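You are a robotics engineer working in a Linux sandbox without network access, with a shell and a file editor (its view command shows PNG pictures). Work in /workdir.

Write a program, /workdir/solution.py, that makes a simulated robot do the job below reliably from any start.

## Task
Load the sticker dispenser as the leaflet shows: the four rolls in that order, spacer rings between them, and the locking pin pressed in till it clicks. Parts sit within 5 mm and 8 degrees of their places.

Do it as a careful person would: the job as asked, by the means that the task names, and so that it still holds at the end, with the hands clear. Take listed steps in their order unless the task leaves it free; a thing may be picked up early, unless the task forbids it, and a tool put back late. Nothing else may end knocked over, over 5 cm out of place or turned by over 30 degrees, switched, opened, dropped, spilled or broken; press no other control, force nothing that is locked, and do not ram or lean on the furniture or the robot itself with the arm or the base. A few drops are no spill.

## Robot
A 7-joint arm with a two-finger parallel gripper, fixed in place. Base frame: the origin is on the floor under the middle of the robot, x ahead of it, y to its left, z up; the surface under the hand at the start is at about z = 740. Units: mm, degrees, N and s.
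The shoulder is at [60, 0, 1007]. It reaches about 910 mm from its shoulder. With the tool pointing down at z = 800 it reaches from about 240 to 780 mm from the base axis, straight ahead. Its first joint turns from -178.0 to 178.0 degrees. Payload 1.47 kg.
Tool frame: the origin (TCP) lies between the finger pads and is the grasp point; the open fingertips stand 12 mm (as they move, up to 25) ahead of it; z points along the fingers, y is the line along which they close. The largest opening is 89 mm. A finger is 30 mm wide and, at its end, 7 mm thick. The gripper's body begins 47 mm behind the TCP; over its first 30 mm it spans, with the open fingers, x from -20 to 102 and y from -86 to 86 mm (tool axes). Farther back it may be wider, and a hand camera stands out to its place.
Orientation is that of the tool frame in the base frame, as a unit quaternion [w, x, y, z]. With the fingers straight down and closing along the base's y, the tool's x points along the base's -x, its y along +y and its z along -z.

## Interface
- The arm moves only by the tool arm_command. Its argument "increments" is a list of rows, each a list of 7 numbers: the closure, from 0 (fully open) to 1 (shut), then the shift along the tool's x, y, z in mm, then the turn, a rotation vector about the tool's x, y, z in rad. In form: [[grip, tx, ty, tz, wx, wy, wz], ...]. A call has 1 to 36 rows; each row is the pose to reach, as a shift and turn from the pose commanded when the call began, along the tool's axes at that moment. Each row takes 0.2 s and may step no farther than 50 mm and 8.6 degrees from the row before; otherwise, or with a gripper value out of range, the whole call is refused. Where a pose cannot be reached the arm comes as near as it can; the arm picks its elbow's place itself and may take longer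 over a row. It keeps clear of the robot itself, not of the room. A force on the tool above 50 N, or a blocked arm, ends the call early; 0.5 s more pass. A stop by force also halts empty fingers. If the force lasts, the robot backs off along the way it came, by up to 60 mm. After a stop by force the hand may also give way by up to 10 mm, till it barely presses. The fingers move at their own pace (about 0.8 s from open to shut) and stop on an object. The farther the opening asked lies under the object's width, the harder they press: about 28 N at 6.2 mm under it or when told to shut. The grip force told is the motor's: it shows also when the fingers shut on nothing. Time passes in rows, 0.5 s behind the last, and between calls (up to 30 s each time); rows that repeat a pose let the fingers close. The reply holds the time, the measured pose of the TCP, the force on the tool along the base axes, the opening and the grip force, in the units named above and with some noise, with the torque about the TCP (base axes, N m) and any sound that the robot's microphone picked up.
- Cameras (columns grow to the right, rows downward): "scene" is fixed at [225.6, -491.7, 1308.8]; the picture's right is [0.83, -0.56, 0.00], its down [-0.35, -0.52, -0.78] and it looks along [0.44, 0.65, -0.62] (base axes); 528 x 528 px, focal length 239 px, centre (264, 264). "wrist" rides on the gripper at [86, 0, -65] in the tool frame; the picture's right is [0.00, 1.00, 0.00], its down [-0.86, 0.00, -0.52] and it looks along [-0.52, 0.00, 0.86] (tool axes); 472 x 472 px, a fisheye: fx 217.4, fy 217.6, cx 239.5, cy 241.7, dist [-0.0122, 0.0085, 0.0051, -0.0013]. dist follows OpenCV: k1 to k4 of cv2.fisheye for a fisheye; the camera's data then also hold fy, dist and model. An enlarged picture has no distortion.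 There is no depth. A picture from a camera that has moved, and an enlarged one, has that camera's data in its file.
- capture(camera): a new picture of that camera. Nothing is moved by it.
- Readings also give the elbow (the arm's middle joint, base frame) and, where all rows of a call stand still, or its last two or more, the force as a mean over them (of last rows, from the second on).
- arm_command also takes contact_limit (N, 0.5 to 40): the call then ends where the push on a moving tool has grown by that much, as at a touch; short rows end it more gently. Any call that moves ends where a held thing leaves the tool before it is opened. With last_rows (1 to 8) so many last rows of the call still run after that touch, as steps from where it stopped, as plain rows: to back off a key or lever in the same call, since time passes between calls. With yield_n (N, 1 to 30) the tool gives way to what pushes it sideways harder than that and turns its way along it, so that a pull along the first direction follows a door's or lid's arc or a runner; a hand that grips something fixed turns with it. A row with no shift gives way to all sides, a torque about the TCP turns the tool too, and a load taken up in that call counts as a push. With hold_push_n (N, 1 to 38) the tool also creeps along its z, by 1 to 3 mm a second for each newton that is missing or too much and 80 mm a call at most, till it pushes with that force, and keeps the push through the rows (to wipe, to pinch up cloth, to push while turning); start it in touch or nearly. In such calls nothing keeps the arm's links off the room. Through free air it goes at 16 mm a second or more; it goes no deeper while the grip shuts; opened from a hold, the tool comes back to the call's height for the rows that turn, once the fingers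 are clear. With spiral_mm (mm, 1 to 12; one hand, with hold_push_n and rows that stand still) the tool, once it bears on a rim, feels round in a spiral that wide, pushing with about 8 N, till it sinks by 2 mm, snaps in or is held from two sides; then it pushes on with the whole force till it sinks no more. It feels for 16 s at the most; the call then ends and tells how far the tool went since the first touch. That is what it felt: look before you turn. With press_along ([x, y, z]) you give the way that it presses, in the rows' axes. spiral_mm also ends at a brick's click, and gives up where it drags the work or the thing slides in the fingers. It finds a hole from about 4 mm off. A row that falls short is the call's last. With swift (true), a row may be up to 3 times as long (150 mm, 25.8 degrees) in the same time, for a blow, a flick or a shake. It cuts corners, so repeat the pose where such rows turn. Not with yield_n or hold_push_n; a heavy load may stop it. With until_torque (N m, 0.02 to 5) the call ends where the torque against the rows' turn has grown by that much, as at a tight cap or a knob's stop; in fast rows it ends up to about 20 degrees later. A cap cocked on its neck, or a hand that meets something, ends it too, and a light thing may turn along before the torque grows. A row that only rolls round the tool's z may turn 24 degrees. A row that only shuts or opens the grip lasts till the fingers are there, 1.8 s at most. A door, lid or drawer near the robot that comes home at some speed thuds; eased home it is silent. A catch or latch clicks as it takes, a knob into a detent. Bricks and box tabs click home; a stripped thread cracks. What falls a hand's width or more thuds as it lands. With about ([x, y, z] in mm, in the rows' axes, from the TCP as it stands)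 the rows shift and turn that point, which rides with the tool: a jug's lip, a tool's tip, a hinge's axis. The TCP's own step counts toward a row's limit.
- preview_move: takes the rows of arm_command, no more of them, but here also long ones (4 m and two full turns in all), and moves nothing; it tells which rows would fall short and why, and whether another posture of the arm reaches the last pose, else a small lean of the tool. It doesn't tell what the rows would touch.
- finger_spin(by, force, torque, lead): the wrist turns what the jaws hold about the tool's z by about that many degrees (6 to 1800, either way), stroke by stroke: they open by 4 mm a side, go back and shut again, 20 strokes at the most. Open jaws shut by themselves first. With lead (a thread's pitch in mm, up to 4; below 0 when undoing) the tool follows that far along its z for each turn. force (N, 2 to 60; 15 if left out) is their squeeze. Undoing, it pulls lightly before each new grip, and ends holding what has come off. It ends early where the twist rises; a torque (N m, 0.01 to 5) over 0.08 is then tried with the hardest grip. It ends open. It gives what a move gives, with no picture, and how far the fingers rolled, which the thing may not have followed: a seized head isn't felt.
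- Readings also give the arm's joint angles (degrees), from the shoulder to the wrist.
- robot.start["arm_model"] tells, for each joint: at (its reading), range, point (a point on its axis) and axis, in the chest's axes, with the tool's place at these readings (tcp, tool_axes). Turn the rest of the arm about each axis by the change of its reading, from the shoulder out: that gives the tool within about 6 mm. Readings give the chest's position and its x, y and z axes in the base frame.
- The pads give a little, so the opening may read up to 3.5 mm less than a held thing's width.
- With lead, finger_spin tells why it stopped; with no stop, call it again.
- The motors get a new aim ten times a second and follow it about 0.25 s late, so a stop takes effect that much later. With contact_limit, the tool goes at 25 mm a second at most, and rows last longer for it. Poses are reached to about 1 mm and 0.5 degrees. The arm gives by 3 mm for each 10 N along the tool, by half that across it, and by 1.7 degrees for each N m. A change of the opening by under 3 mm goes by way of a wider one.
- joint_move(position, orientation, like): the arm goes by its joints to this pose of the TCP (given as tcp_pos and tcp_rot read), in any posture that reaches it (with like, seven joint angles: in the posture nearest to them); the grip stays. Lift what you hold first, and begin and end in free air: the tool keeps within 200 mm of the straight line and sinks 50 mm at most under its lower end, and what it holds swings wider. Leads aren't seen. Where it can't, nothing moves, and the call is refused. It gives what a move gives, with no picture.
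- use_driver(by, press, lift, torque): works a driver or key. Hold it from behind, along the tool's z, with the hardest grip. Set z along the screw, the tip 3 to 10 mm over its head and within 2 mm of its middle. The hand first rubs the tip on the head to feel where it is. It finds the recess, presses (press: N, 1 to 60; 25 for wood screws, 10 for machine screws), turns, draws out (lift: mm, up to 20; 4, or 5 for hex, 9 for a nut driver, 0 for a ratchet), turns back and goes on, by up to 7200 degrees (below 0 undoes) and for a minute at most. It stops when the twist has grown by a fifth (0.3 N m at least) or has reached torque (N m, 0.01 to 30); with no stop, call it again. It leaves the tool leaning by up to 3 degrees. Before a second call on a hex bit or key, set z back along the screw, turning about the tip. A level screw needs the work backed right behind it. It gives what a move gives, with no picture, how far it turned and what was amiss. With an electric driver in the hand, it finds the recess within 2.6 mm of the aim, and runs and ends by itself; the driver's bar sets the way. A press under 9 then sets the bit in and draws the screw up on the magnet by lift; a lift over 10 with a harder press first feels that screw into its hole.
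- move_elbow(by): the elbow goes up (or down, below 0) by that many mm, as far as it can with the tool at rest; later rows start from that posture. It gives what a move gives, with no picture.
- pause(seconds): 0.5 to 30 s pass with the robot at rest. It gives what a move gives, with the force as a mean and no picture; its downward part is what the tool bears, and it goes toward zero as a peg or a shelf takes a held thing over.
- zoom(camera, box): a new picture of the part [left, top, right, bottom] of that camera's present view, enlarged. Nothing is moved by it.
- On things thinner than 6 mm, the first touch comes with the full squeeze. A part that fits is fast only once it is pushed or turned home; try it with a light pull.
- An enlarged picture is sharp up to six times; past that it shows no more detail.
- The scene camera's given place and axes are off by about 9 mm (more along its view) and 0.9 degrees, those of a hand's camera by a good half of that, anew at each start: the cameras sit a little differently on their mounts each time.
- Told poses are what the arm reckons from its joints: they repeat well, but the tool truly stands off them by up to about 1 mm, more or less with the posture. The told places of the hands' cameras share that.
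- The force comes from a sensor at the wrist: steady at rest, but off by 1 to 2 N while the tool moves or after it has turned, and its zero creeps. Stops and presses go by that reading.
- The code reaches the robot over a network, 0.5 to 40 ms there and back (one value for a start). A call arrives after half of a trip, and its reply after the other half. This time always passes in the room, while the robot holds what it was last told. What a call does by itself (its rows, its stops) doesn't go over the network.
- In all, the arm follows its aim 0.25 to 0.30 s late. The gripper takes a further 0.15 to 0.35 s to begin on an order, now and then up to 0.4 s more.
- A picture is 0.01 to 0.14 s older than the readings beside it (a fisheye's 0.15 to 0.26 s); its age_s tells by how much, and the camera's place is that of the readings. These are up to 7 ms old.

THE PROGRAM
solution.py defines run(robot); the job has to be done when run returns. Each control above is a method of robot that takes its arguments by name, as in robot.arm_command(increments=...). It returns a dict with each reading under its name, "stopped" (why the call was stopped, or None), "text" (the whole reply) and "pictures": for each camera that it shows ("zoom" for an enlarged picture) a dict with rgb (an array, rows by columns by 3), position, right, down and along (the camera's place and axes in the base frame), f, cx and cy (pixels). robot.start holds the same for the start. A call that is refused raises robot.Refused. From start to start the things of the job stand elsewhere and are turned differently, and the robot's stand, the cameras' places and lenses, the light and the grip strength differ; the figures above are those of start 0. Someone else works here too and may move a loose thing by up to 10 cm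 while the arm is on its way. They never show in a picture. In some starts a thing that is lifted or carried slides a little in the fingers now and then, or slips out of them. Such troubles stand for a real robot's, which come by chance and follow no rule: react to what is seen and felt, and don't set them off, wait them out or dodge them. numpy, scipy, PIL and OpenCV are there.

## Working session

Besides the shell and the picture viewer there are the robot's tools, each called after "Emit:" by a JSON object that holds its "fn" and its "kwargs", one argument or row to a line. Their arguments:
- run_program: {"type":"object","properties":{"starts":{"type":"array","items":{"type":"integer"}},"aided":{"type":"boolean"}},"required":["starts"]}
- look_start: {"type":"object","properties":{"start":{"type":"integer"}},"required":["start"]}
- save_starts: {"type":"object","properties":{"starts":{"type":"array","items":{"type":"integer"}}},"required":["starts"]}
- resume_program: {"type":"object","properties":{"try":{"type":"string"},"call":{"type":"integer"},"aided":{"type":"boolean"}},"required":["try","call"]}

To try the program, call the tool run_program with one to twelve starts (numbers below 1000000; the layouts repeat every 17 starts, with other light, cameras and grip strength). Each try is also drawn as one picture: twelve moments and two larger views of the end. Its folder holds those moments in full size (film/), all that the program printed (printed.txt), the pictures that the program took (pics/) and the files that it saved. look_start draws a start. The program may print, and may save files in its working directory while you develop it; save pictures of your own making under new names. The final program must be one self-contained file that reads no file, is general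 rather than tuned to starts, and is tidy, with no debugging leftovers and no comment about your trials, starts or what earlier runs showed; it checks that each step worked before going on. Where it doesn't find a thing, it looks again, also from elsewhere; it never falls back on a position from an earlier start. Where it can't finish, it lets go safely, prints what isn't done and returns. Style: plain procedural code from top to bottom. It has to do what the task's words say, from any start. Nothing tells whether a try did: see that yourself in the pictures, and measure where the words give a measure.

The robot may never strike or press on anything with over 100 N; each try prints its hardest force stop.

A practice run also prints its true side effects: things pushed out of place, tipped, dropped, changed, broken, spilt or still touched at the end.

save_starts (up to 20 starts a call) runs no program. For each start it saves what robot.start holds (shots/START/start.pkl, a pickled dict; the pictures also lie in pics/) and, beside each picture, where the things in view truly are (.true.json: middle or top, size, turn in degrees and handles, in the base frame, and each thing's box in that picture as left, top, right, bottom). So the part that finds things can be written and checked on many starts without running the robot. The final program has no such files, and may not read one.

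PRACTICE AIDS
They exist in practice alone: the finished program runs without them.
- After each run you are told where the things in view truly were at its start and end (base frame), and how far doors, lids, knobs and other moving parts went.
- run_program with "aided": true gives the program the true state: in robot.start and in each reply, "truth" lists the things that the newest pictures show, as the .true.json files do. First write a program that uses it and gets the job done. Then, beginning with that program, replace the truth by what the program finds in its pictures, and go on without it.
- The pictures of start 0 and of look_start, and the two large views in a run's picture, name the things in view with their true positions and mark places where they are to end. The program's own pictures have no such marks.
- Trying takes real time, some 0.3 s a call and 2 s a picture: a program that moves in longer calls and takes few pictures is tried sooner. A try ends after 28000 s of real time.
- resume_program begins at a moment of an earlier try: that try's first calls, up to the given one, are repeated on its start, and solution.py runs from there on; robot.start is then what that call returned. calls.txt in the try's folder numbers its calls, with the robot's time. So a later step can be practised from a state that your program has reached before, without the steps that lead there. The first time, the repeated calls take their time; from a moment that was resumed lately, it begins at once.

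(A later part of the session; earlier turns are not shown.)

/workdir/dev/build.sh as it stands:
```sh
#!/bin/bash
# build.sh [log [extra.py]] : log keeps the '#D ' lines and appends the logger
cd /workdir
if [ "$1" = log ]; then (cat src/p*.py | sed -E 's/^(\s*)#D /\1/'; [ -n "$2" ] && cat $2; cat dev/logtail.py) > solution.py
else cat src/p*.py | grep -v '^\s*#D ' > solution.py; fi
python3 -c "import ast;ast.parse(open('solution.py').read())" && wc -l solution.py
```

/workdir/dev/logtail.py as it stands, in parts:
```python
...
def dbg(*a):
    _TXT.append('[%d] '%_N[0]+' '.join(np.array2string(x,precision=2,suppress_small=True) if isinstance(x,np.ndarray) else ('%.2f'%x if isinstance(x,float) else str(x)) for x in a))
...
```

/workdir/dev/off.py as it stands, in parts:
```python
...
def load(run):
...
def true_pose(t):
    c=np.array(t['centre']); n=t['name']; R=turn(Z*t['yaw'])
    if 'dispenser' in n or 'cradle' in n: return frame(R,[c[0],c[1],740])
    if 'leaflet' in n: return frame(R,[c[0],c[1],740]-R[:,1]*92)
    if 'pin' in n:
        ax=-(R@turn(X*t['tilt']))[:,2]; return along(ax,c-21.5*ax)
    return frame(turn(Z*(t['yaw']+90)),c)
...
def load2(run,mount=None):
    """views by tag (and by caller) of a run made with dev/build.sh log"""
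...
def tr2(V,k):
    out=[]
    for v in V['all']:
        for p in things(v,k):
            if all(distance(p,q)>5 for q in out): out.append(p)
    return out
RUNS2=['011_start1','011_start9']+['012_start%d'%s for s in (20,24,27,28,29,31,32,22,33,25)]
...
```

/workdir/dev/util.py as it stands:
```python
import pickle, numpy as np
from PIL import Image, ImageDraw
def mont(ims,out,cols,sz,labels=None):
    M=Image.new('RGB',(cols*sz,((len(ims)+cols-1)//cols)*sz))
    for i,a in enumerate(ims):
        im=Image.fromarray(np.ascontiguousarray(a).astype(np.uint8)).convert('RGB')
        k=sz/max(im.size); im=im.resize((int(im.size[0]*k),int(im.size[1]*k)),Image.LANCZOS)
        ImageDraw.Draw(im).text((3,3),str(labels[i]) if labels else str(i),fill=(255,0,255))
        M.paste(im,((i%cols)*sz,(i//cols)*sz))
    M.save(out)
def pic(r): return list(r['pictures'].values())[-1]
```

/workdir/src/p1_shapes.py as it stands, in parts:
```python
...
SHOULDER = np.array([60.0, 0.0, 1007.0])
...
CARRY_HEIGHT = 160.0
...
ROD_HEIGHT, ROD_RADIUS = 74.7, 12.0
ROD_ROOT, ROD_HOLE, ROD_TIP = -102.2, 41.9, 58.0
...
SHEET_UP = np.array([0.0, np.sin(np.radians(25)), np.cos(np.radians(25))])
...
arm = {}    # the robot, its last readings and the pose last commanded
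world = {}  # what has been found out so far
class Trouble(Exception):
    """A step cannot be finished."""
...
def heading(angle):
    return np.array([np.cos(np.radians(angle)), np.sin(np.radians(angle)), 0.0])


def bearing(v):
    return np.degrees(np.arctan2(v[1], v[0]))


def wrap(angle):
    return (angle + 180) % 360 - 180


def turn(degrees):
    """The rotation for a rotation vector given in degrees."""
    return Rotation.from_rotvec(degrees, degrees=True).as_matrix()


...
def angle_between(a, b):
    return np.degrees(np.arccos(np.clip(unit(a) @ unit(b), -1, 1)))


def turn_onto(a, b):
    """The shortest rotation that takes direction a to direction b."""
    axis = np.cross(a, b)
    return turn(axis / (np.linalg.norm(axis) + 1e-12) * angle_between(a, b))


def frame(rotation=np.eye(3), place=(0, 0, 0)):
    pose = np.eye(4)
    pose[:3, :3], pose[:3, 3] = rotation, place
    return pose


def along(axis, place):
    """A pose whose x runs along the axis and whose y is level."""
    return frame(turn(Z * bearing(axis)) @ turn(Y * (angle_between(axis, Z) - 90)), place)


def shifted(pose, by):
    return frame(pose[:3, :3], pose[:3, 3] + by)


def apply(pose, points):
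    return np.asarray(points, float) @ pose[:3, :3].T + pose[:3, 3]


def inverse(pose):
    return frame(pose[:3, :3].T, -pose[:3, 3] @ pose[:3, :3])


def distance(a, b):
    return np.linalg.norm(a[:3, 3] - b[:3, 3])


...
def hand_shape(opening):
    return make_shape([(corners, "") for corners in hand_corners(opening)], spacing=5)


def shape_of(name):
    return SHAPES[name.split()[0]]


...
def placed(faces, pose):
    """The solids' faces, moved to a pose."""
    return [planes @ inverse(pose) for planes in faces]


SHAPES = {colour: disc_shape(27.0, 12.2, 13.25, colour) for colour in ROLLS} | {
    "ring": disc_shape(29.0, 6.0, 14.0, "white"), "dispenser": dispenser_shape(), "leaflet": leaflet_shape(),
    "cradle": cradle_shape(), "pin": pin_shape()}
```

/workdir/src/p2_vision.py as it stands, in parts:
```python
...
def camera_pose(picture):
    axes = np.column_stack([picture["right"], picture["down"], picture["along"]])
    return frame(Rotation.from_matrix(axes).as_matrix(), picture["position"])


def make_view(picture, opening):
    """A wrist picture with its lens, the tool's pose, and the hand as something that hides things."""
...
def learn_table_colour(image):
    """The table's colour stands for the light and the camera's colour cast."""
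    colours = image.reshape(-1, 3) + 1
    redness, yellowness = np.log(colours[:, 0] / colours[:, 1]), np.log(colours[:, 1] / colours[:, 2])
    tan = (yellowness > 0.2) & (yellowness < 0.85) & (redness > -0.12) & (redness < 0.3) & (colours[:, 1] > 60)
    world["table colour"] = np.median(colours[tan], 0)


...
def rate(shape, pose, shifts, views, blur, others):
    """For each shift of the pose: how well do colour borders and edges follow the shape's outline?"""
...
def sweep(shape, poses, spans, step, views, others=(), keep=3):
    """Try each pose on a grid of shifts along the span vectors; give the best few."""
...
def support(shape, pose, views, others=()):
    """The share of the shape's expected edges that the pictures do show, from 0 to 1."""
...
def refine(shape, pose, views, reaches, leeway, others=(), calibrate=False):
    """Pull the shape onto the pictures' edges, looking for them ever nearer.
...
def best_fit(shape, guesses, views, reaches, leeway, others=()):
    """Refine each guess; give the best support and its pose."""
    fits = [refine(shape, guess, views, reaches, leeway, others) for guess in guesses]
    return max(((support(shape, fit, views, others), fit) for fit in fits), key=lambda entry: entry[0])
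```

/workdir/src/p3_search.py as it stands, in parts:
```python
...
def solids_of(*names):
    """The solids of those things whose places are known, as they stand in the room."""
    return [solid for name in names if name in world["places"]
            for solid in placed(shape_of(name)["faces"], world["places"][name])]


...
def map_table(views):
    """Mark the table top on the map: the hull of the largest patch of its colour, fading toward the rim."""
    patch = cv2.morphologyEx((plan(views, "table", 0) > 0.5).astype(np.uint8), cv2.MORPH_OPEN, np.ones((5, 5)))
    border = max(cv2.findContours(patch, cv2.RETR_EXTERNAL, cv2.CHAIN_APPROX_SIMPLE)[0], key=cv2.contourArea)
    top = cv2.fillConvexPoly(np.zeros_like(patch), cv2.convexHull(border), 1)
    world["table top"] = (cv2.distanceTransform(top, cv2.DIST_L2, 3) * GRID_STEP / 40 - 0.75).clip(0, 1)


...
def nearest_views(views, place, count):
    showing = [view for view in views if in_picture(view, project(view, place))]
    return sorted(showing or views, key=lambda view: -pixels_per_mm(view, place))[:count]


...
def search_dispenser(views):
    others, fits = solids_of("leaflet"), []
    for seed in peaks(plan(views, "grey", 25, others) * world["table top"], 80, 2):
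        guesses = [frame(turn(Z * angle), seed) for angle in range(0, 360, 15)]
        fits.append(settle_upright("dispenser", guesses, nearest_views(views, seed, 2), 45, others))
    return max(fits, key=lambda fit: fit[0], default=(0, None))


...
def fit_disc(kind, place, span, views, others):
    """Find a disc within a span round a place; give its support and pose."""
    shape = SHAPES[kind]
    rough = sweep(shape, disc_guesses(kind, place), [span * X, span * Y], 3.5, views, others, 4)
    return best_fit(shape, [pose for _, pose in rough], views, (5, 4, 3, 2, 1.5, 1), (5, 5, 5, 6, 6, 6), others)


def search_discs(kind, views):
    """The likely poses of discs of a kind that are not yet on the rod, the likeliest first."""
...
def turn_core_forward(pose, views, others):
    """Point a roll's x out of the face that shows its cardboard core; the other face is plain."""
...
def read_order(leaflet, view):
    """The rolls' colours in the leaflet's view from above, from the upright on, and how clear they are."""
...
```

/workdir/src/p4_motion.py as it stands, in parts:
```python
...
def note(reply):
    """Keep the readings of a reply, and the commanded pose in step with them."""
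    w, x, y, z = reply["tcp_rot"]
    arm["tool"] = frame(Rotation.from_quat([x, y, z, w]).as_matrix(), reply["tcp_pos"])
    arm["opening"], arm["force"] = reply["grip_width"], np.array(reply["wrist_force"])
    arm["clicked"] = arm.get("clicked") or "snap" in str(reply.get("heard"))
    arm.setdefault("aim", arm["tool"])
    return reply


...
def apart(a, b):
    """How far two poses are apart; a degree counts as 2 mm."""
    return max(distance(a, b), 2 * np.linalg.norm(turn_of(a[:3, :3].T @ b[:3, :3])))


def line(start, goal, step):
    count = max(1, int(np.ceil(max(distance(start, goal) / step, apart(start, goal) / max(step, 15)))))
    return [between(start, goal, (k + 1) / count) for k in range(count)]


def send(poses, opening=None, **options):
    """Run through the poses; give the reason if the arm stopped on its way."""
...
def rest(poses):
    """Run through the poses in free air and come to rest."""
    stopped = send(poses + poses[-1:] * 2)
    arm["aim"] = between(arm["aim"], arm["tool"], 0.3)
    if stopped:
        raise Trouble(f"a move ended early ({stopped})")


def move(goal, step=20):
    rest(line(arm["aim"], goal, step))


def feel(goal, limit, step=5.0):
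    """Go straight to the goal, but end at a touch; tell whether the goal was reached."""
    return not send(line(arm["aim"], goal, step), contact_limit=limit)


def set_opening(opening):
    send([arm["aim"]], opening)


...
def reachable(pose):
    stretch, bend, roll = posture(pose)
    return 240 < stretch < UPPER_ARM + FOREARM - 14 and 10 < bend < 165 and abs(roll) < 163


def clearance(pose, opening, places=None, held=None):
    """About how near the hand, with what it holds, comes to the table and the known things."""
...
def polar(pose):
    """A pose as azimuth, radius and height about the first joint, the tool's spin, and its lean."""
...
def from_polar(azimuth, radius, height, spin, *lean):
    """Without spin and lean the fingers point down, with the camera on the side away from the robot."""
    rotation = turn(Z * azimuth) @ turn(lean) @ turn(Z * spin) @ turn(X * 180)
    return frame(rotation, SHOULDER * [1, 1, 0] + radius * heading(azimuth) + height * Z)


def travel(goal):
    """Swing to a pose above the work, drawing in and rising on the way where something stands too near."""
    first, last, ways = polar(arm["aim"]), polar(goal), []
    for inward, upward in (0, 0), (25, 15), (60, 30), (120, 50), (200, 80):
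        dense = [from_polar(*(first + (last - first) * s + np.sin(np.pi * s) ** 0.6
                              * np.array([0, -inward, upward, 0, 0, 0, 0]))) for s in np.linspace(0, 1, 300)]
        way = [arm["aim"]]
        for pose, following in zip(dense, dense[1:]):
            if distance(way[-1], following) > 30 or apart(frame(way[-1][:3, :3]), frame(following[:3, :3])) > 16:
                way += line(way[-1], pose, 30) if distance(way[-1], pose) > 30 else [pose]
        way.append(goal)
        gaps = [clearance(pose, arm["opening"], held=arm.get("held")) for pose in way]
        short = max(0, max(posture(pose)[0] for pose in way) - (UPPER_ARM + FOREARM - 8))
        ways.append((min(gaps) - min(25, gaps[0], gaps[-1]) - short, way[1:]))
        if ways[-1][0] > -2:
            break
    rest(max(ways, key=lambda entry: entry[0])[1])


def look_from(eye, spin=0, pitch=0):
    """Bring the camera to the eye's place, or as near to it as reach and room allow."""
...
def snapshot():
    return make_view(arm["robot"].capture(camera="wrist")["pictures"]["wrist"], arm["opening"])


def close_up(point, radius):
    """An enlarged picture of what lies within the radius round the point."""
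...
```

View /tmp/m.png

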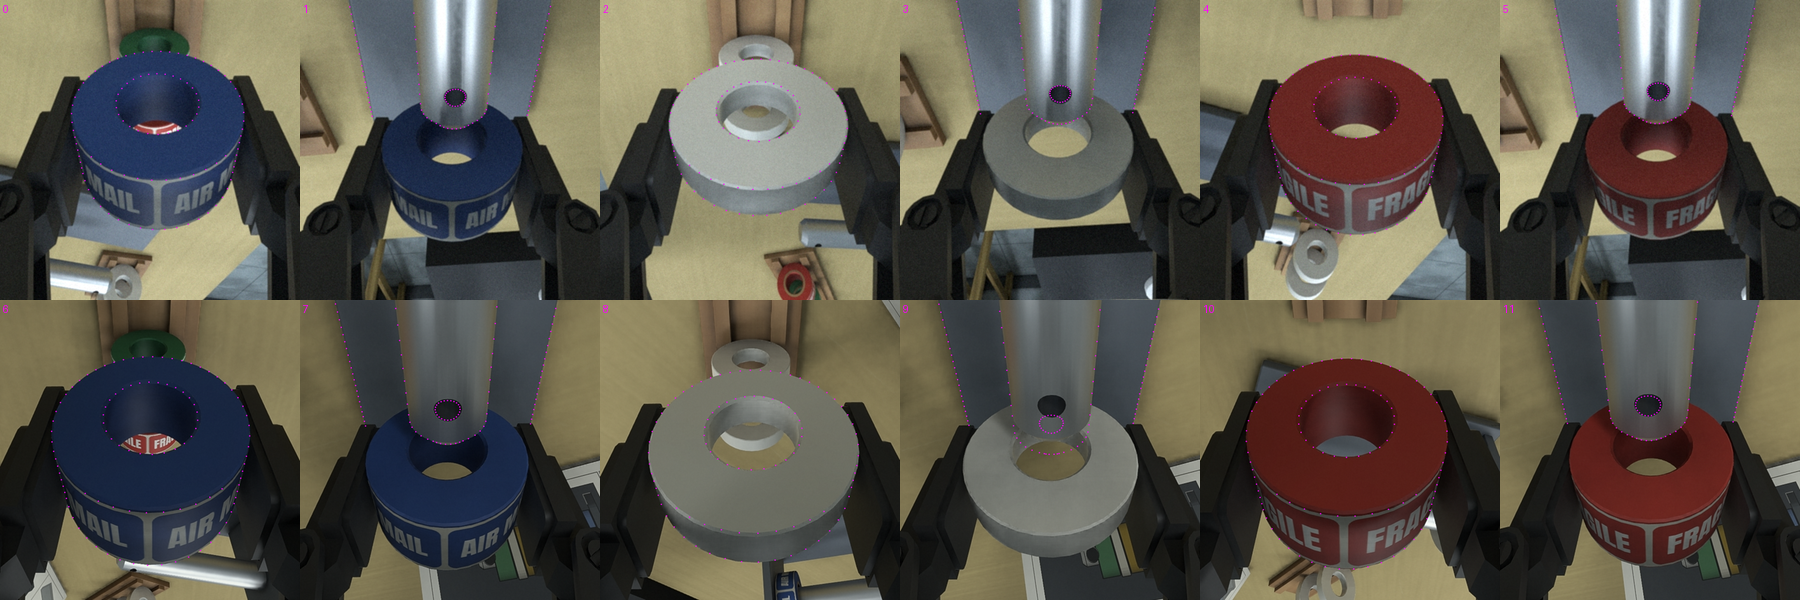

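```bash
cd /workdir; cat > src/p5_job.py <<'E'
# ---------------------------------------------------------------- getting to know the table

def begin(robot):
    arm.clear()
    world.clear()
    arm.update(robot=robot, grip=0.0, held=None)
    note(robot.start)
    picture = robot.start["pictures"]["wrist"]
    mount = inverse(arm["tool"]) @ camera_pose(picture)
    world.update({"told mount": mount, "mount": mount, "table": 740.0, "places": {}, "loaded": {}})
    world["lens"] = make_view(picture, arm["opening"])


def unfold(pose):
    """Go to a pose by the joints, so that the elbow is up and the wrist untwisted."""
    x, y, z, w = Rotation.from_matrix(pose[:3, :3]).as_quat().tolist()
    note(arm["robot"].joint_move(position=pose[:3, 3].tolist(), orientation=[w, x, y, z],
                                 like=[float(polar(pose)[0]), -15, 0, 110, 0, 45, 0]))
    arm["aim"] = pose if apart(pose, arm["tool"]) < 2 else arm["tool"]


def survey_pose(azimuth, attempt=0):
    return from_polar(azimuth, 460 + 50 * (attempt % 2), world["table"] + 320, 0, 0, -22, 0)


def survey(attempt=0):
    """Pictures of the whole table; each further attempt looks from other places."""
    azimuths = np.arange(-80, 50, 30) + (0, 15, -15)[attempt % 3]
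    views = []
    for azimuth in azimuths[::1 if polar(arm["aim"])[0] < azimuths.mean() else -1]:
        travel(survey_pose(azimuth, attempt))
        views.append(snapshot())
    if "table colour" not in world:
        learn_table_colour(np.vstack([view["image"] for view in views]))
    map_table(views)
    return views


def set_dispenser(pose):
    """Note where the dispenser stands; what is on its rod goes with it."""
    world["places"]["dispenser"] = pose
    for name, x in world["loaded"].items():
        world["places"][name] = on_rod(x)


def on_rod(x):
    return world["places"]["dispenser"] @ frame(place=(x, 0, ROD_HEIGHT))


def calibrate():
    """Look at the dispenser from several sides to learn how the camera really sits on the hand."""
    pose, views, told = world["places"]["dispenser"], [], world["mount"]
    middle = pose[:3, 3] + 40 * Z
    for spin, pitch in (100, 0), (0, 0), (0, 36), (-70, 24), (-100, 0):
        look_from(middle + 260 * turn(Z * (bearing(middle - SHOULDER) + spin)) @ turn(Y * (31 - pitch)) @ Z, spin, pitch)
        views.append(close_up(middle, 155))
    pose = refine(SHAPES["dispenser"], shifted(pose, Z * (world["table"] - pose[2, 3])), views,
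                  (25, 18, 12, 8, 5, 3, 2, 1.5, 1, 1), (10, 10, 0.3, 0, 0, 3), calibrate=True)
    shares = [support(SHAPES["dispenser"], pose, [view]) for view in views]
    #D dbg('calibrated', np.array(shares), (inverse(told) @ world["mount"])[:3, 3], pose[:3, 3], bearing(pose[:, 0]))
    if min(shares) < 0.5:
        world["mount"] = told
        raise Trouble("the looks at the dispenser do not agree")
    set_dispenser(pose)


def read_leaflet(views):
    """The parts in the order in which they go on the rod."""
    for side in 0, -90, 90:
        leaflet = world["places"]["leaflet"]
        panel = apply(leaflet, 126 * X + 47 * SHEET_UP)
        look_from(panel + leaflet[:3, :3] @ [side, -150, 250], 0, 36)
        views = views + [snapshot()]
        leaflet = refine(SHAPES["leaflet"], leaflet, nearest_views(views, panel, 3), (12, 8, 5, 3, 2),
                         (10, 10, 3, 0, 0, 3), solids_of("dispenser"))
        world["places"]["leaflet"] = leaflet
        order, clearness = read_order(leaflet, close_up(panel, 90))
        #D dbg('order', order, float(clearness))
        if clearness > 0.5:
            return [order[0], "ring 1", order[1], "ring 2", order[2], "ring 3", order[3]]
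    raise Trouble("the leaflet cannot be read")


def get_bearings():
    """Find the leaflet, the dispenser and the parts; give the parts' order."""
    for attempt in range(4):
        try:
            world["places"].clear()
            views = survey(attempt)
            for name, search in ("leaflet", search_leaflet), ("dispenser", search_dispenser):
                share, pose = search(views)
                #D dbg(name, share, pose if pose is None else pose[:3, 3])
                if share < 0.3:
                    raise Trouble(f"the {name} is not in sight")
                world["places"][name] = pose
            calibrate()
            order = read_leaflet(views)
            place_discs(order, views)
            return order
        except Trouble as trouble:
            print("Looking again:", trouble)
    raise Trouble("the dispenser and its leaflet were not found")


def place_discs(names, views):
    """Note the likeliest places of the discs that are not yet on the rod."""
    names = [name for name in names if name not in world["loaded"]]
    for kind in {name.split()[0] for name in names}:
        found = [pose for score, pose in search_discs(kind, views)
                 if score > 0.2 and all(distance(pose, wrong) > 15 for wrong in world.get(("not", kind), ()))]
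        for name in [name for name in names if name.split()[0] == kind]:
            world["places"].pop(name, None)
            if found:
                world["places"][name] = found.pop(0)
                #D dbg(name, world["places"][name][:3, 3])


def others_than(*names):
    return {name: pose for name, pose in world["places"].items() if name not in names}


def held_solids():
    return placed(shape_of(arm["held"][0])["faces"], arm["tool"] @ arm["held"][1]) if arm["held"] else []


def check_dispenser(views):
    """Refit the dispenser where it was last seen; tell whether it is still about there."""
    shape, pose = SHAPES["dispenser"], world["places"]["dispenser"]
    others = solids_of("leaflet", *world["loaded"]) + held_solids()
    guesses = [pose, sweep(shape, [pose], [8 * pose[:3, 0], 5 * pose[:3, 1]], 1.5, views, others)[0][1]]
    share, fit = best_fit(shape, guesses, views, (4, 3, 2, 1.5, 1), (4, 4, 0.5, 0, 0, 2), others)
    #D dbg('dispenser', share, (inverse(pose) @ fit)[:3, 3], wrap(bearing(fit[:, 0]) - bearing(pose[:, 0])))
    if share > 0.45:
        set_dispenser(fit)
    return share > 0.45


def find_dispenser():
    """Search for the dispenser after it has been moved."""
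    for attempt in range(3):
        share, pose = search_dispenser(survey(attempt))
        if share > 0.3:
            set_dispenser(pose)
            look_from(pose[:3, 3] + 300 * Z, 0, 24)
            if check_dispenser([close_up(pose[:3, 3] + 40 * Z, 155)]):
                return
    raise Trouble("the dispenser is not to be found")


# ---------------------------------------------------------------- rolls and rings

def raised(pose, height=CARRY_HEIGHT):
    """The pose drawn back along the tool, up to a height over the table."""
    return shifted(pose, pose[:3, 2] * max(world["table"] + height - pose[2, 3], 0) / min(pose[2, 2], -0.6))


def look_at_disc(name):
    """Look at both faces of a disc where it was last seen; give its pose if it is there."""
    kind, pose, views = name.split()[0], world["places"][name], []
    others = solids_of(*others_than(name))
    for _ in range(2):
        axis = heading(bearing(pose[:, 0]))
        for side in sorted((-1, 1), key=lambda side: side * axis @ (pose - arm["aim"])[:3, 3]):
            look_from(pose[:3, 3] + 215 * Z + side * 105 * axis)
            views.append(close_up(pose[:3, 3], 62))
        share, pose = fit_disc(kind, pose[:3, 3], 18, views[-2:], others)
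        score = rate(SHAPES[kind], pose, np.zeros((1, 3)), views[-2:], 3, others)[0]
        #D dbg('look', name, share, score, pose[:3, 3], pose[:3, 0])
        if share < 0.35 or score < 0.3:
            return None
        if abs(pose[:3, 0] @ axis) > 0.8 or abs(pose[2, 0]) > 0.5:
            break
    pose = along(pose[:3, 0], pose[:3, 3])
    return pose if kind == "ring" else turn_core_forward(pose, views[-2:], others)


def find_disc(name, order):
    for attempt in range(5):
        pose = look_at_disc(name) if name in world["places"] else None
        if pose is not None:
            world["places"][name] = pose
            return
        if name in world["places"]:
            world.setdefault(("not", name.split()[0]), []).append(world["places"][name])
        place_discs(order, survey(attempt))
    raise Trouble(f"the part '{name}' is not to be found")


def rod_pose(grip, x, roll):
    """The tool's pose with a disc at x on the rod; grip is the tool's pose as the disc sees it."""
    return on_rod(x) @ frame(turn(X * roll)) @ grip


def plan_threading(name, grip, x):
    """The least roll about the rod at which the hand can put the disc on, and how far it can push it."""
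    entry, opening = ROD_TIP + shape_of(name)["half"] + 12, 2 * shape_of(name)["radius"] + 16
    fixed = {key: world["places"][key] for key in ("leaflet", "dispenser")}
    for roll in 0, 8, -8, 16, -16, 24, -24, 32, -32:
        ends = [rod_pose(grip, at, roll) for at in (entry, x)]
        way = ends + [raised(pose, CARRY_HEIGHT + 20) for pose in ends]
        if all(map(reachable, way)) and all(clearance(pose, opening, {"leaflet": fixed["leaflet"]}) > 10 for pose in way):
            for stop in np.arange(x, x + 12, 1.5):
                if clearance(rod_pose(grip, stop, roll), opening, fixed) > 1.5:
                    return roll, stop
    return None


def plan_grip(name, x):
    """The plainest grip across the disc that serves both where it stands and on the rod.

    The disc's leading face stands clear of the fingers, so that it can be pushed up to its neighbour.
    """
    shape, pose = shape_of(name), world["places"][name]
    opening, floor = 2 * shape["radius"] + 18, pose[2, 3] - shape["radius"]
    choices = product((0, 180) if name.startswith("ring") else (0,), (180, 0), (0, 6, -6, 12, 18, 24, 30),
                      (0, 6, -6, 12, -12, 18, -18), (5, 10))
    threadings, plans = {}, []
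    for flip, side, pitch, roll, rise in sorted(choices, key=lambda c: 1.2 * abs(c[2]) + abs(c[3]) + c[4] - c[1] / 20):
        grip = frame(turn(Z * side) @ turn(X * 180) @ turn(Y * pitch), X * (16.5 - shape["half"])) @ frame(place=-rise * Z)
        turned = frame(turn(Z * flip) @ turn(X * roll))
        grasp = pose @ turned @ grip
        if not (reachable(grasp) and reachable(raised(grasp))):
            continue
        if (side, pitch, rise) not in threadings:
            threadings[side, pitch, rise] = plan_threading(name, grip, x)
        lowest = apply(grasp, hand_shape(round(opening))["edges"][:, 0])[:, 2].min()
        if (threadings[side, pitch, rise] and lowest > floor + 1.5 and clearance(grasp, opening, others_than(name)) > 3
                and clearance(raised(grasp), opening, others_than(name)) > 10):
            #D dbg('grip', flip, side, pitch, roll, rise, threadings[side, pitch, rise])
            return turned, grip, opening
    raise Trouble(f"there is no way to grip the part '{name}'")


def refit_disc(name, pose, view, span, others):
    """Refit a disc near a pose from one picture; the pose keeps its turn about the disc's axis."""
    shape = shape_of(name)
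    guesses = [pose, sweep(shape, [pose], [span * pose[:3, 0], span * pose[:3, 1]], 2, [view], others)[0][1]]
    share, fit = best_fit(shape, guesses, [view], (3, 2, 1.5, 1), (4, 4, 0.6, 1, 1, 3), others)
    #D dbg('refit', name, share, (inverse(pose) @ fit)[:3, 3], angle_between(pose[:3, 0], fit[:3, 0]))
    if share < 0.4:
        raise Trouble(f"the part '{name}' is not where it was")
    return frame(turn_onto(pose[:3, 0], fit[:3, 0]) @ pose[:3, :3], fit[:3, 3])


def pick_disc(name, x):
    turned, grip, opening = plan_grip(name, x)
    pose, others = world["places"][name] @ turned, solids_of(*others_than(name))
    travel(raised(pose @ grip))
    set_opening(opening)
    move(pose @ grip @ frame(place=-62 * Z), 30)
    pose = refit_disc(name, pose, close_up(pose[:3, 3], 48), 8, others)
    move(pose @ grip @ frame(place=-52 * Z))
    if not feel(pose @ grip, 5):
        raise Trouble(f"the fingers met something on their way to the part '{name}'")
    seen = refit_disc(name, pose, close_up(pose[:3, 3], 45), 6, others)
    if distance(seen, pose) > 2:
        pose = seen
        feel(pose @ grip, 5, 2)
    set_opening(0)
    if not -6 < arm["opening"] - 2 * shape_of(name)["radius"] < 2:
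        raise Trouble(f"the fingers did not close on the part '{name}'")
    arm["held"] = name, inverse(grip)
    del world["places"][name]
    clear = shifted(arm["aim"], 12 * Z)
    rest(line(arm["aim"], clear, 6) + line(clear, raised(clear), 20))


def check_held_disc(others=()):
    """See how the disc sits in the fingers now."""
    name, pose = arm["held"][0], arm["tool"] @ arm["held"][1]
    shape, view, (sideways, closing, ahead) = shape_of(name), close_up(pose[:3, 3], 48), arm["tool"][:3, :3].T
    tilted = [frame(turn(closing * angle) @ pose[:3, :3], pose[:3, 3]) for angle in range(-24, 25, 8)]
    guesses = [pose] + [guess for _, guess in sweep(shape, tilted, [12 * sideways, 14 * ahead], 2, [view], others)]
    share, fit = best_fit(shape, guesses, [view], (3, 2, 1.5, 1, 1), (3, 3, 3, 4, 4, 4), others)
    #D dbg('held', name, share, (inverse(pose) @ fit)[:3, 3], angle_between(pose[:3, 0], fit[:3, 0]))
    if share < 0.45:
        raise Trouble(f"the part '{name}' is not seen in the fingers")
    arm["held"] = name, inverse(arm["tool"]) @ frame(turn_onto(pose[:3, 0], fit[:3, 0]) @ pose[:3, :3], fit[:3, 3])


def slide_on(grip, roll, entry, stop):
    """Push the disc along the rod till it is home, giving way where it binds; tell whether it got there."""
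    free, aside = arm["force"], np.zeros(3)
    for _ in range(8):
        at = (inverse(on_rod(0)) @ arm["aim"] @ inverse(grip))[0, 3]
        marks = np.concatenate([np.arange(entry, entry - 24, -2.0), np.arange(entry - 24, stop + 4, -5.0),
                                np.arange(stop + 4, stop - 0.1, -1.0)])
        stopped = send([shifted(rod_pose(grip, x, roll), aside) for x in marks if x < at - 0.3 or x == marks[-1]],
                       contact_limit=3.5)
        at = (inverse(on_rod(0)) @ arm["tool"] @ inverse(grip))[0, 3]
        push = on_rod(0)[:3, :3].T @ (arm["force"] - free)
        #D dbg('slide', at, stop, push, stopped)
        if at < stop + 3.5:
            return True
        if not holding():
            return False
        if push[0] > 2 and push[0] > 1.5 * np.linalg.norm(push[1:]):
            return at < stop + 8
        aside += on_rod(0)[:3, :3] @ np.clip(0.2 * push * [0, 1, 1], -0.8, 0.8)
    return False


def thread_disc(name, x):
    entry = ROD_TIP + shape_of(name)["half"] + 12
    for _ in range(3):
        grip = inverse(arm["held"][1])
        threading = plan_threading(name, grip, x)
        if threading is None:
            raise Trouble(f"the rod is out of reach with the part '{name}'")
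        roll, stop = threading
        travel(raised(rod_pose(grip, entry, roll), CARRY_HEIGHT + 20))
        check_held_disc()
        above = close_up(apply(on_rod(25), -40 * Z), 125)
        if check_dispenser([above]):
            break
        find_dispenser()
    move(rod_pose(inverse(arm["held"][1]), entry, roll))
    check_held_disc(solids_of("dispenser"))
    beside = close_up(on_rod(30)[:3, 3], 90)
    if not (check_dispenser([beside, above]) and support(SHAPES["dispenser"], world["places"]["dispenser"], [beside],
                                                         solids_of(*world["loaded"]) + held_solids()) > 0.25):
        raise Trouble("the dispenser is not where it was")
    grip = inverse(arm["held"][1])
    move(rod_pose(grip, entry, roll))
    if not slide_on(grip, roll, entry, stop - 0.5):
        if holding():
            feel(rod_pose(grip, entry, roll), 8)
        raise Trouble(f"the part '{name}' does not go on the rod")
    at = (inverse(on_rod(0)) @ arm["tool"] @ inverse(grip))[0, 3]
    set_opening(2 * shape_of(name)["radius"] + 16)
    arm["held"] = None
    world["loaded"][name] = at
    set_dispenser(world["places"]["dispenser"])
    move(raised(arm["aim"]))


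def holding():
    return arm["held"] is not None and arm["opening"] > 4


def recover():
    """After a mishap: open the fingers if they are empty, and rise clear of the work."""
    if not holding():
        set_opening(max(arm["opening"] + 16, 30))
        arm["held"] = None
    send(line(arm["aim"], raised(arm["aim"]), 15))


def seen_on_rod(name, view):
    """Where on the rod the picture shows the disc, if it does."""
    shape, others = shape_of(name), solids_of(*others_than(name))
    pose = on_rod(world["loaded"][name])
    score, pose = sweep(shape, [pose], [10 * pose[:3, 0]], 1.5, [view], others)[0]
    pose = refine(shape, pose, [view], (2, 1.5, 1), (2, 2, 0.5, 1, 1, 1), others)
    place = (inverse(on_rod(0)) @ pose)[:3, 3]
    #D dbg('on rod', name, score, support(shape, pose, [view], others), place)
    return place[0] if support(shape, pose, [view], others) > 0.3 and np.linalg.norm(place[1:]) < 5 else None


def load_disc(name, x, order):
    for _ in range(6):
        try:
            if not holding():
                find_disc(name, order)
                pick_disc(name, x)
            thread_disc(name, x)
            at = seen_on_rod(name, close_up(world["places"][name][:3, 3], 60))
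            if at is not None:
                world["loaded"][name] = at
                return
            del world["loaded"][name], world["places"][name]
        except Trouble as trouble:
            print("Trying again:", trouble)
            recover()
    raise Trouble(f"the part '{name}' is not on the rod")


def places_on_rod(order):
    widths = np.array([12.0 if name.startswith("ring") else 25.0 for name in order])
    return dict(zip(order, ROD_ROOT + np.cumsum(widths) - widths / 2))


def run(robot):
    begin(robot)
    try:
        unfold(survey_pose(-80 if polar(arm["aim"])[0] < -20 else 40))
        order = get_bearings()
        for name, x in places_on_rod(order).items():
            load_disc(name, x, order)
    except Trouble as trouble:
        print("Not done:", trouble)
E
python3 - <<'E'
s=open('/workdir/src/p4_motion.py').read()
s=s.replace('''    rest(max(ways, key=lambda entry: entry[0])[1])
''','''    rest(max(ways, key=lambda entry: entry[0])[1])
    if abs(arm["joints"][2]) > 20:
        note(arm["robot"].move_elbow(by=200))
''').replace('''    arm["opening"], arm["force"] = reply["grip_width"], np.array(reply["wrist_force"])
''','''    arm.update(opening=reply["grip_width"], force=np.array(reply["wrist_force"]), joints=reply["joint angles"])
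''').replace('arm.get("held")','arm["held"]')
open('/workdir/src/p4_motion.py','w').write(s)
E
dev/build.sh log
```

```text
1169 solution.py
```

Emit:
{"fn": "run_program", "kwargs": {
  "starts": [34],
  "aided": true
}}

```text
start 34: the program ran to its end; ended at 332 s after 206 calls; force stops 0; side effects: none; picture: runs/013_start34/film.png
truly, at the start (base frame, mm): sticker dispenser middle [555.0, 69.0, 794.0], turned -112.0 degrees; blue sticker roll middle [442.0, -248.0, 775.0], turned -179.0 degrees; spacer ring middle [559.0, 405.0, 777.0], turned 27.0 degrees; red sticker roll middle [441.0, -128.0, 775.0], turned -179.0 degrees; spacer ring middle [584.0, 356.0, 777.0], turned 27.0 degrees; yellow sticker roll middle [443.0, -308.0, 775.0], turned -179.0 degrees; spacer ring middle [609.0, 307.0, 777.0], turned 27.0 degrees; green sticker roll middle [442.0, -188.0, 775.0], turned -179.0 degrees; locking pin middle [443.0, -365.0, 782.0], turned -89.0 degrees; spacer cradle middle [584.0, 356.0, 747.0], turned -63.0 degrees
truly, at the end (base frame, mm): sticker dispenser middle [555.0, 69.0, 794.0], turned -112.0 degrees; blue sticker roll middle [588.0, 153.0, 814.0], turned -22.0 degrees; spacer ring middle [568.0, 101.0, 814.0], turned -22.0 degrees; red sticker roll middle [575.0, 118.0, 814.0], turned 159.0 degrees; spacer ring middle [582.0, 135.0, 814.0], turned 158.0 degrees; yellow sticker roll middle [561.0, 84.0, 814.0], turned -22.0 degrees; spacer ring middle [554.0, 67.0, 814.0], turned 158.0 degrees; green sticker roll middle [547.0, 49.0, 814.0], turned -22.0 degrees; locking pin middle [443.0, -365.0, 782.0], turned -89.0 degrees; leaflet middle [843.0, 135.0, 873.0], turned -82.0 degrees; roll cradle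 middle [442.0, -238.0, 759.0], turned -89.0 degrees; spacer cradle middle [583.0, 355.0, 747.0], turned -63.0 degrees
```

```bash
cd /workdir; wc -l src/*
grep -v "arm_command\|zoom\|capture\|core\|move_elbow" runs/013_start34/mylog.txt | cut -c1-150 | head -70; grep -c move_elbow runs/013_start34/mylog.txt; grep -B1 move_elbow runs/013_start34/mylog.txt | head -6 | cut -c1-170; tail -1 runs/013_start34/mylog.txt
```

```text
  225 src/p1_shapes.py
  235 src/p2_vision.py
  132 src/p3_search.py
  156 src/p4_motion.py
  391 src/p5_job.py
 1139 total
[1] joint_move  0 [412.9, 295.6, 1060.2] F [0.0, 2.2, -1.0] w 88.80 J [38, -20, 1, 129, 0, 49, 0]  
[14] leaflet 0.75 [755.9  128.63 740.57]
[14] dispenser 0.6327416 [563.22  74.27 732.88]
[24] calibrated [0.86 0.9  0.9  0.85 0.88] [ 3.19  6.45 -3.21] [555.04  69.89 740.33] -111.95
[27] order ('blue', 'red', 'yellow', 'green') 1.00
[27] red [ 441.71 -126.07  774.27]
[27] ring 1 [584.71 355.89 775.6 ]
[27] ring 2 [558.49 407.56 775.9 ]
[27] ring 3 [608.51 308.65 775.2 ]
[27] green [ 441.9  -187.23  772.2 ]
[27] yellow [ 442.88 -307.51  772.9 ]
[27] blue [ 442.2  -247.93  773.73]
[31] look blue 0.6291111 0.79 [ 442.03 -247.95  774.2 ] [-0.01  1.   -0.02]
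[31] grip 0 180 0 0 5 (0, np.float64(-89.7))
[35] refit blue 0.8361276 [0.55 0.25 0.06] 0.34
[38] refit blue 0.8467046 [ 0.03 -0.02  0.11] 0.14
[42] held blue 0.8644107 [ 0.06 -0.7   0.29] 0.52
[43] dispenser 0.8992003 [0.14 0.48 0.1 ] -0.11
[45] held blue 0.74762607 [-0.    0.16  0.44] 0.12
[46] dispenser 0.83 [-0.3   0.22  0.52] 0.11
[49] slide -88.61 -90.20 [1.17 0.04 0.6 ] stopped in row 9: the force on the tool changed by as much as was asked; the commanded pose now lies on the 
[52] on rod blue 0.38 0.38 [-91.87  -0.94  -0.17]
[58] look ring 1 0.8224883 0.62 [583.72 356.14 776.81] [-0.45  0.89  0.  ]
[58] grip 0 180 0 0 5 (0, np.float64(-71.2))
[62] refit ring 1 0.9576139 [ 0.34  0.46 -0.02] 0.21
[65] refit ring 1 0.9556216 [-0.3   0.05 -0.23] 0.41
[69] held ring 1 0.8433995 [ 0.22 -0.52 -0.13] 0.34
[70] dispenser 0.8550117 [-0.16 -0.32  0.16] -0.12
[72] held ring 1 0.8568067 [ 0.01  0.27 -0.16] 1.60
[73] dispenser 0.79 [-0.12  0.29  0.23] 0.17
[75] slide -5.20 -71.70 [ 0.   0.  -0.2] stopped in row 25: the force on the tool changed by as much as was asked; the commanded pose now lies on the 
[76] slide -70.01 -71.70 [ 2.51  0.47 -0.2 ] None
[79] on rod ring 1 0.60 0.70 [-72.13  -0.52  -0.39]
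[83] look red 0.6720754 0.76 [ 441.12 -128.13  775.45] [-0.01  1.   -0.01]
[83] grip 0 180 0 0 5 (0, np.float64(-52.7))
[87] refit red 0.7516893 [ 0.58  0.11 -0.4 ] 0.32
[90] refit red 0.8740138 [ 0.13 -0.05  0.14] 0.04
[94] held red 0.8610524 [ 0.32 -0.84 -0.19] 0.53
[95] dispenser 0.8188828 [ 0.35 -0.41 -0.04] -0.17
[97] held red 0.7662748 [-0.35  0.23  0.5 ] 0.24
[98] dispenser 0.81 [-0.11  0.24 -0.01] 0.13
[101] slide -51.96 -53.20 [2.52 0.69 0.5 ] None
[104] on rod red 0.49 0.46 [-55.72  -0.61  -0.26]
[109] look ring 2 0.8673516 0.64 [558.28 405.09 776.94] [-0.45  0.89  0.  ]
[109] grip 0 180 0 0 5 (0, np.float64(-34.2))
[113] refit ring 2 0.92098314 [ 0.26  0.38 -0.2 ] 0.39
[116] refit ring 2 0.9706493 [ 0.42  0.36 -0.37] 0.61
[120] held ring 2 0.86026424 [-0.53 -0.78  0.16] 0.33
[121] dispenser 0.8591669 [ 0.22 -0.17  0.05] -0.09
[123] held ring 2 0.8631441 [ 0.15  0.19 -0.31] 1.62
[124] dispenser 0.81 [-0.03  0.19 -0.13] 0.10
[126] slide -33.64 -34.70 [2.47 0.02 0.3 ] None
[129] on rod ring 2 0.61 0.75 [-35.76  -0.45  -0.41]
[133] look yellow 0.6948043 0.85 [ 442.54 -307.94  774.22] [-0.04  1.   -0.01]
[133] grip 0 180 0 0 5 (0, np.float64(-15.700000000000003))
[137] refit yellow 0.8584832 [0.55 0.16 0.13] 1.70
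[140] refit yellow 0.8166603 [-0.45 -0.58  0.66] 0.11
[144] held yellow 0.9010523 [-0.77 -0.47  0.39] 1.19
[145] dispenser 0.86782587 [-0.32  0.19  0.22] -0.12
[147] held yellow 0.76570195 [0.37 0.15 0.32] 0.18
[148] dispenser 0.78 [-0.12  0.15  0.44] 0.07
[150] slide -14.99 -16.20 [ 2.75 -0.4   0.5 ] None
[153] on rod yellow 0.57 0.44 [-18.38  -0.47  -0.22]
[157] look ring 3 0.86660266 0.70 [608.13 306.85 776.65] [-0.45  0.89  0.  ]
[157] grip 0 180 0 0 5 (0, np.float64(2.799999999999997))
[161] refit ring 3 0.94623274 [0.43 0.45 0.03] 0.12
[164] refit ring 3 0.9514926 [ 0.37  0.19 -0.08] 0.44
[168] held ring 3 0.8762085 [-0.92 -0.26 -0.33] 0.37
[169] dispenser 0.88738155 [-0.14 -0.13 -0.16] -0.00
[171] held ring 3 0.869139 [ 0.29 -0.36  0.08] 1.97
6
[6] arm_command rest<travel<survey<get_bearings 11 [492.0, -157.2, 1059.9] F [-0.3, 2.4, -1.3] w 88.80 J [6, -22, -23, 129, -12, 50, 9]  
[7] move_elbow survey<get_bearings 0 [492.0, -157.1, 1059.9] F [0.1, 2.2, -1.2] w 88.80 J [6, -22, -23, 129, -12, 50, 9]  
--
[9] arm_command rest<travel<survey<get_bearings 11 [355.6, -352.1, 1059.8] F [-0.1, 2.1, -1.2] w 88.80 J [-10, -25, -34, 129, -21, 52, 16]  
[10] move_elbow survey<get_bearings 0 [355.7, -352.1, 1059.8] F [-0.1, 2.1, -0.9] w 88.80 J [-23, -22, -24, 129, -13, 50, 10]  
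--
cpu 21.5
```

```bash
cd /workdir; cat > /tmp/a.py <<'E'
exec(open('/workdir/dev/off.py').read())
M=pickle.load(open('/workdir/dev/mounts.pkl','rb')); ims=[]; lab=[]
for run in RUNS2[:10]:
    V=load2(run,M[run][0]); t=[t for v in V['all'] for t in v['truth'] if 'pin' in t['name']][-1]; c=tr2(V,'cradle')
    print(run,t['centre'],t['yaw'],t['tilt'],t['size'],t['foot_top_z'],(inverse(c[0])@true_pose(t))[:3,[3,0]].T.round(2).tolist() if c else None)
    ims+=[v['rgb'][60:412,60:412] for v in V['pin']]; lab+=[run[4:]]*3
mont(ims,'/tmp/m.png',6,300,lab)
E
python3 /tmp/a.py
```

```text
011_start1 [80.0, -602.0, 758.0] -77.0 93 [18.0, 18.0, 63.0] [746.0, 770.0] [[124.12, -33.33, 16.87], [-0.75, 0.66, 0.05]]
011_start9 [71.0, -778.0, 771.0] -109.0 0 [18.0, 18.0, 63.0] [740.0, 803.0] [[150.88, 12.83, 52.5], [0.0, -0.0, -1.0]]
012_start20 [552.0, -437.0, 771.0] -35.0 0 [18.0, 18.0, 63.0] [740.0, 803.0] [[151.94, -14.07, 52.5], [0.0, -0.0, -1.0]]
012_start24 [599.0, -282.0, 760.0] -133.0 82 [18.0, 18.0, 63.0] [745.0, 774.0] [[101.97, 17.79, 22.99], [0.87, 0.48, -0.14]]
012_start27 [149.0, -672.0, 758.0] -167.0 93 [18.0, 18.0, 63.0] [746.0, 770.0] [[97.29, -2.27, 16.87], [0.34, 0.94, 0.05]]
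012_start28 [579.0, -428.0, 754.0] 35.0 101 [18.0, 18.0, 63.0] [739.0, 770.0] [[157.74, 30.61, 9.9], [-0.95, -0.24, 0.19]]
012_start29 [224.0, -705.0, 771.0] 14.0 0 [18.0, 18.0, 63.0] [740.0, 803.0] [[149.61, 21.6, 52.5], [0.0, -0.0, -1.0]]
012_start31 [105.0, -768.0, 782.0] -108.0 3 [18.0, 18.0, 63.0] [750.0, 814.0] [[115.64, 17.18, 63.47], [-0.02, 0.05, -1.0]]
012_start32 [603.0, -362.0, 752.0] -145.0 72 [18.0, 18.0, 63.0] [732.0, 771.0] [[132.87, -29.78, 18.64], [0.83, 0.46, -0.31]]
012_start22 [286.0, -673.0, 782.0] -116.0 0 [18.0, 18.0, 63.0] [751.0, 814.0] [[127.47, 0.98, 63.5], [0.0, -0.0, -1.0]]
```

View /tmp/m.png

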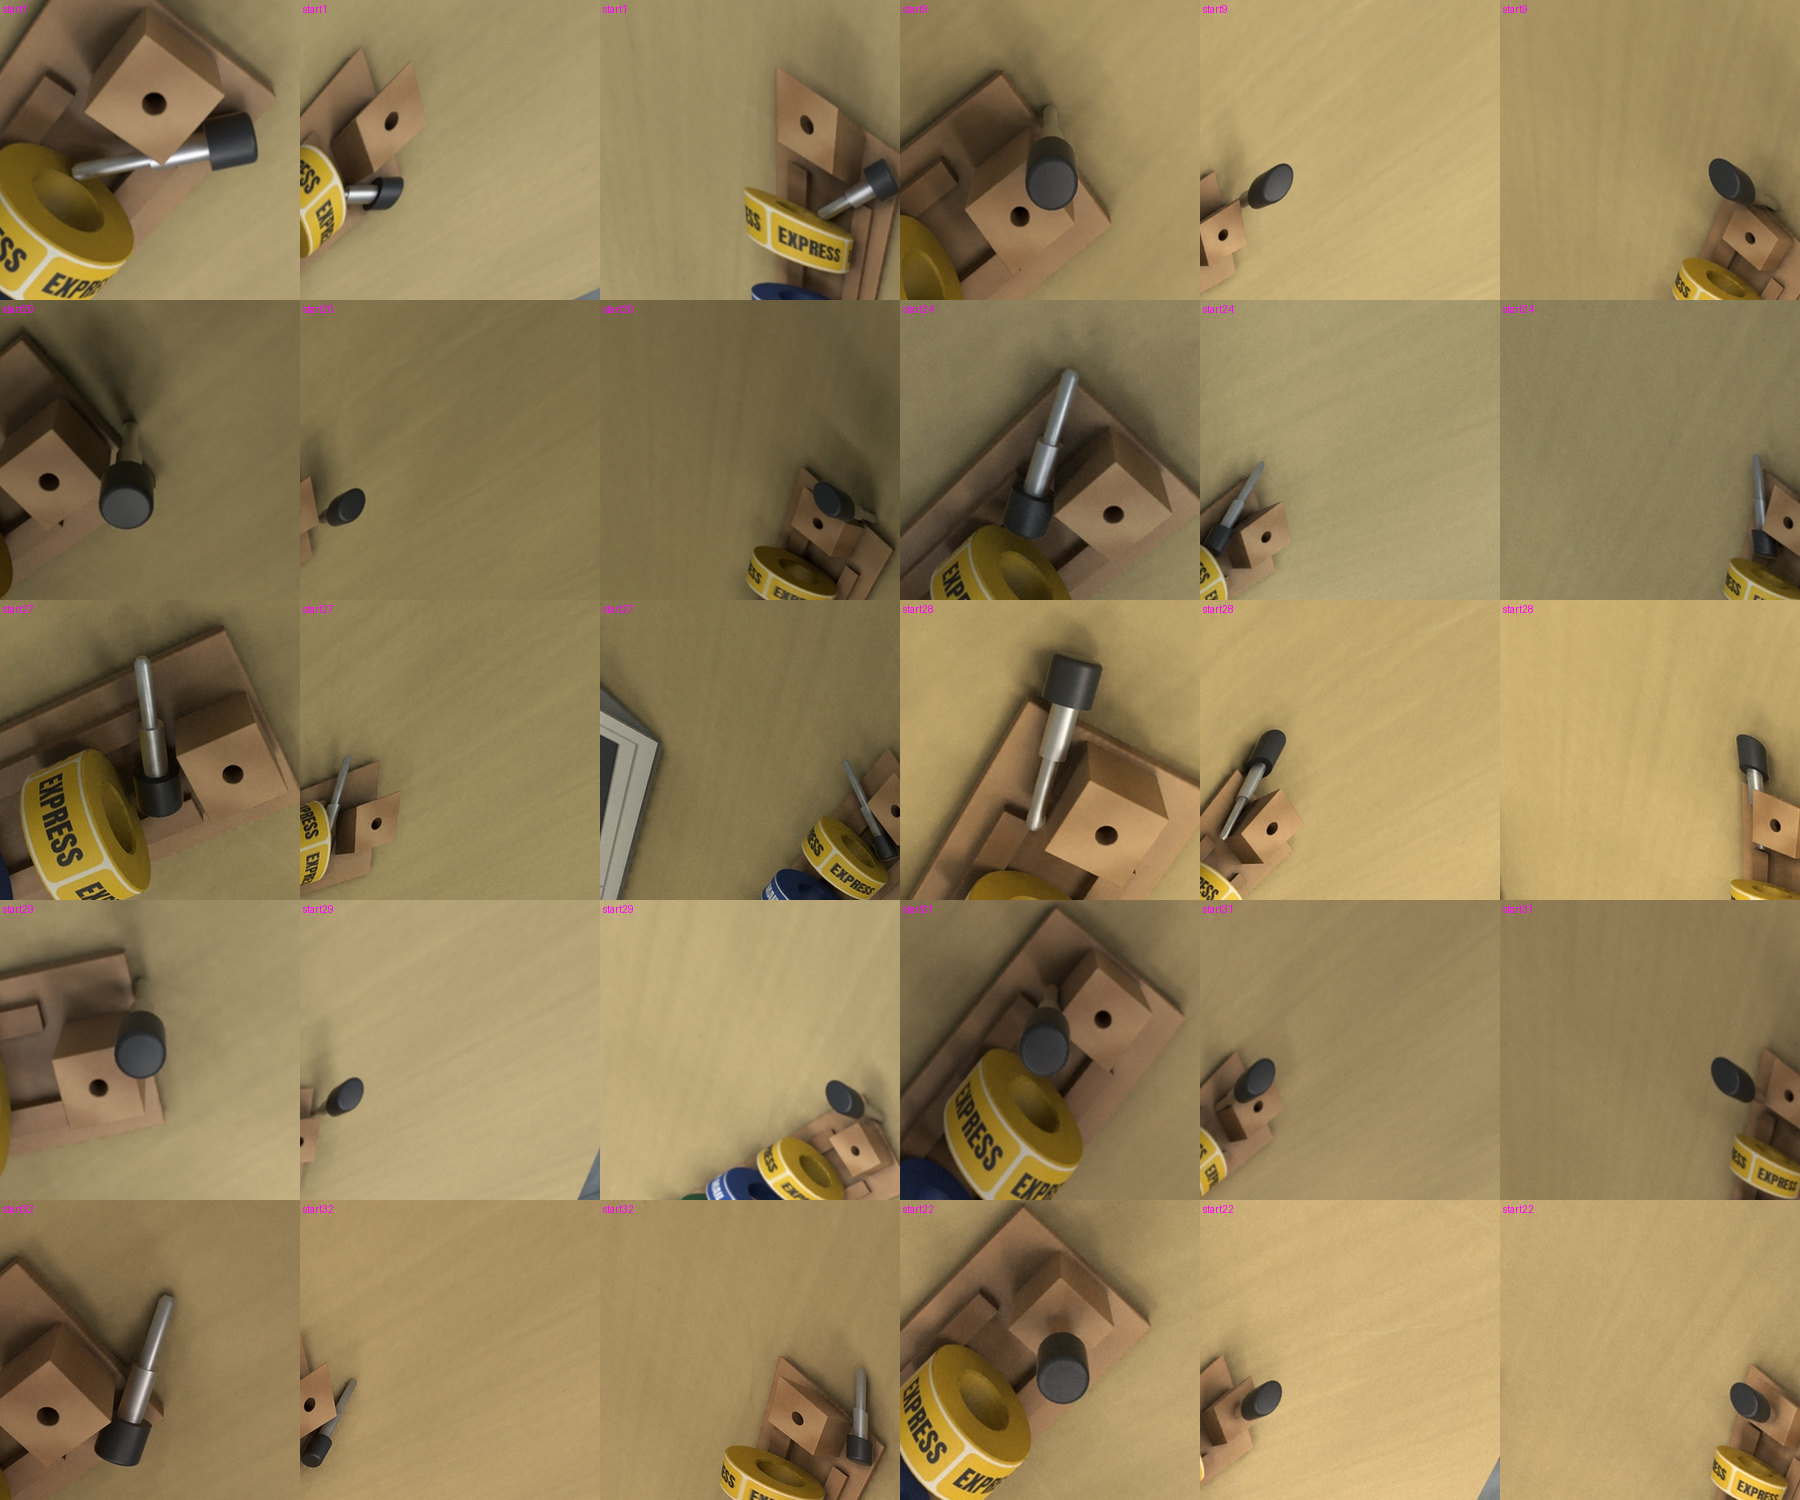

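```bash
cd /workdir; cat > /tmp/a.py <<'E'
exec(open('/workdir/dev/off.py').read())
V=load('007_start0'); ims=[]
for k in ('pin0','pin','pinhole','pinin','end'): print(k,len(V.get(k,[]))); ims+=[v['rgb'] for v in V.get(k,[])]
mont(ims[:6],'/tmp/m.png',3,472)
E
python3 /tmp/a.py
```

```text
pin0 1
pin 1
pinhole 1
pinin 1
end 1
```

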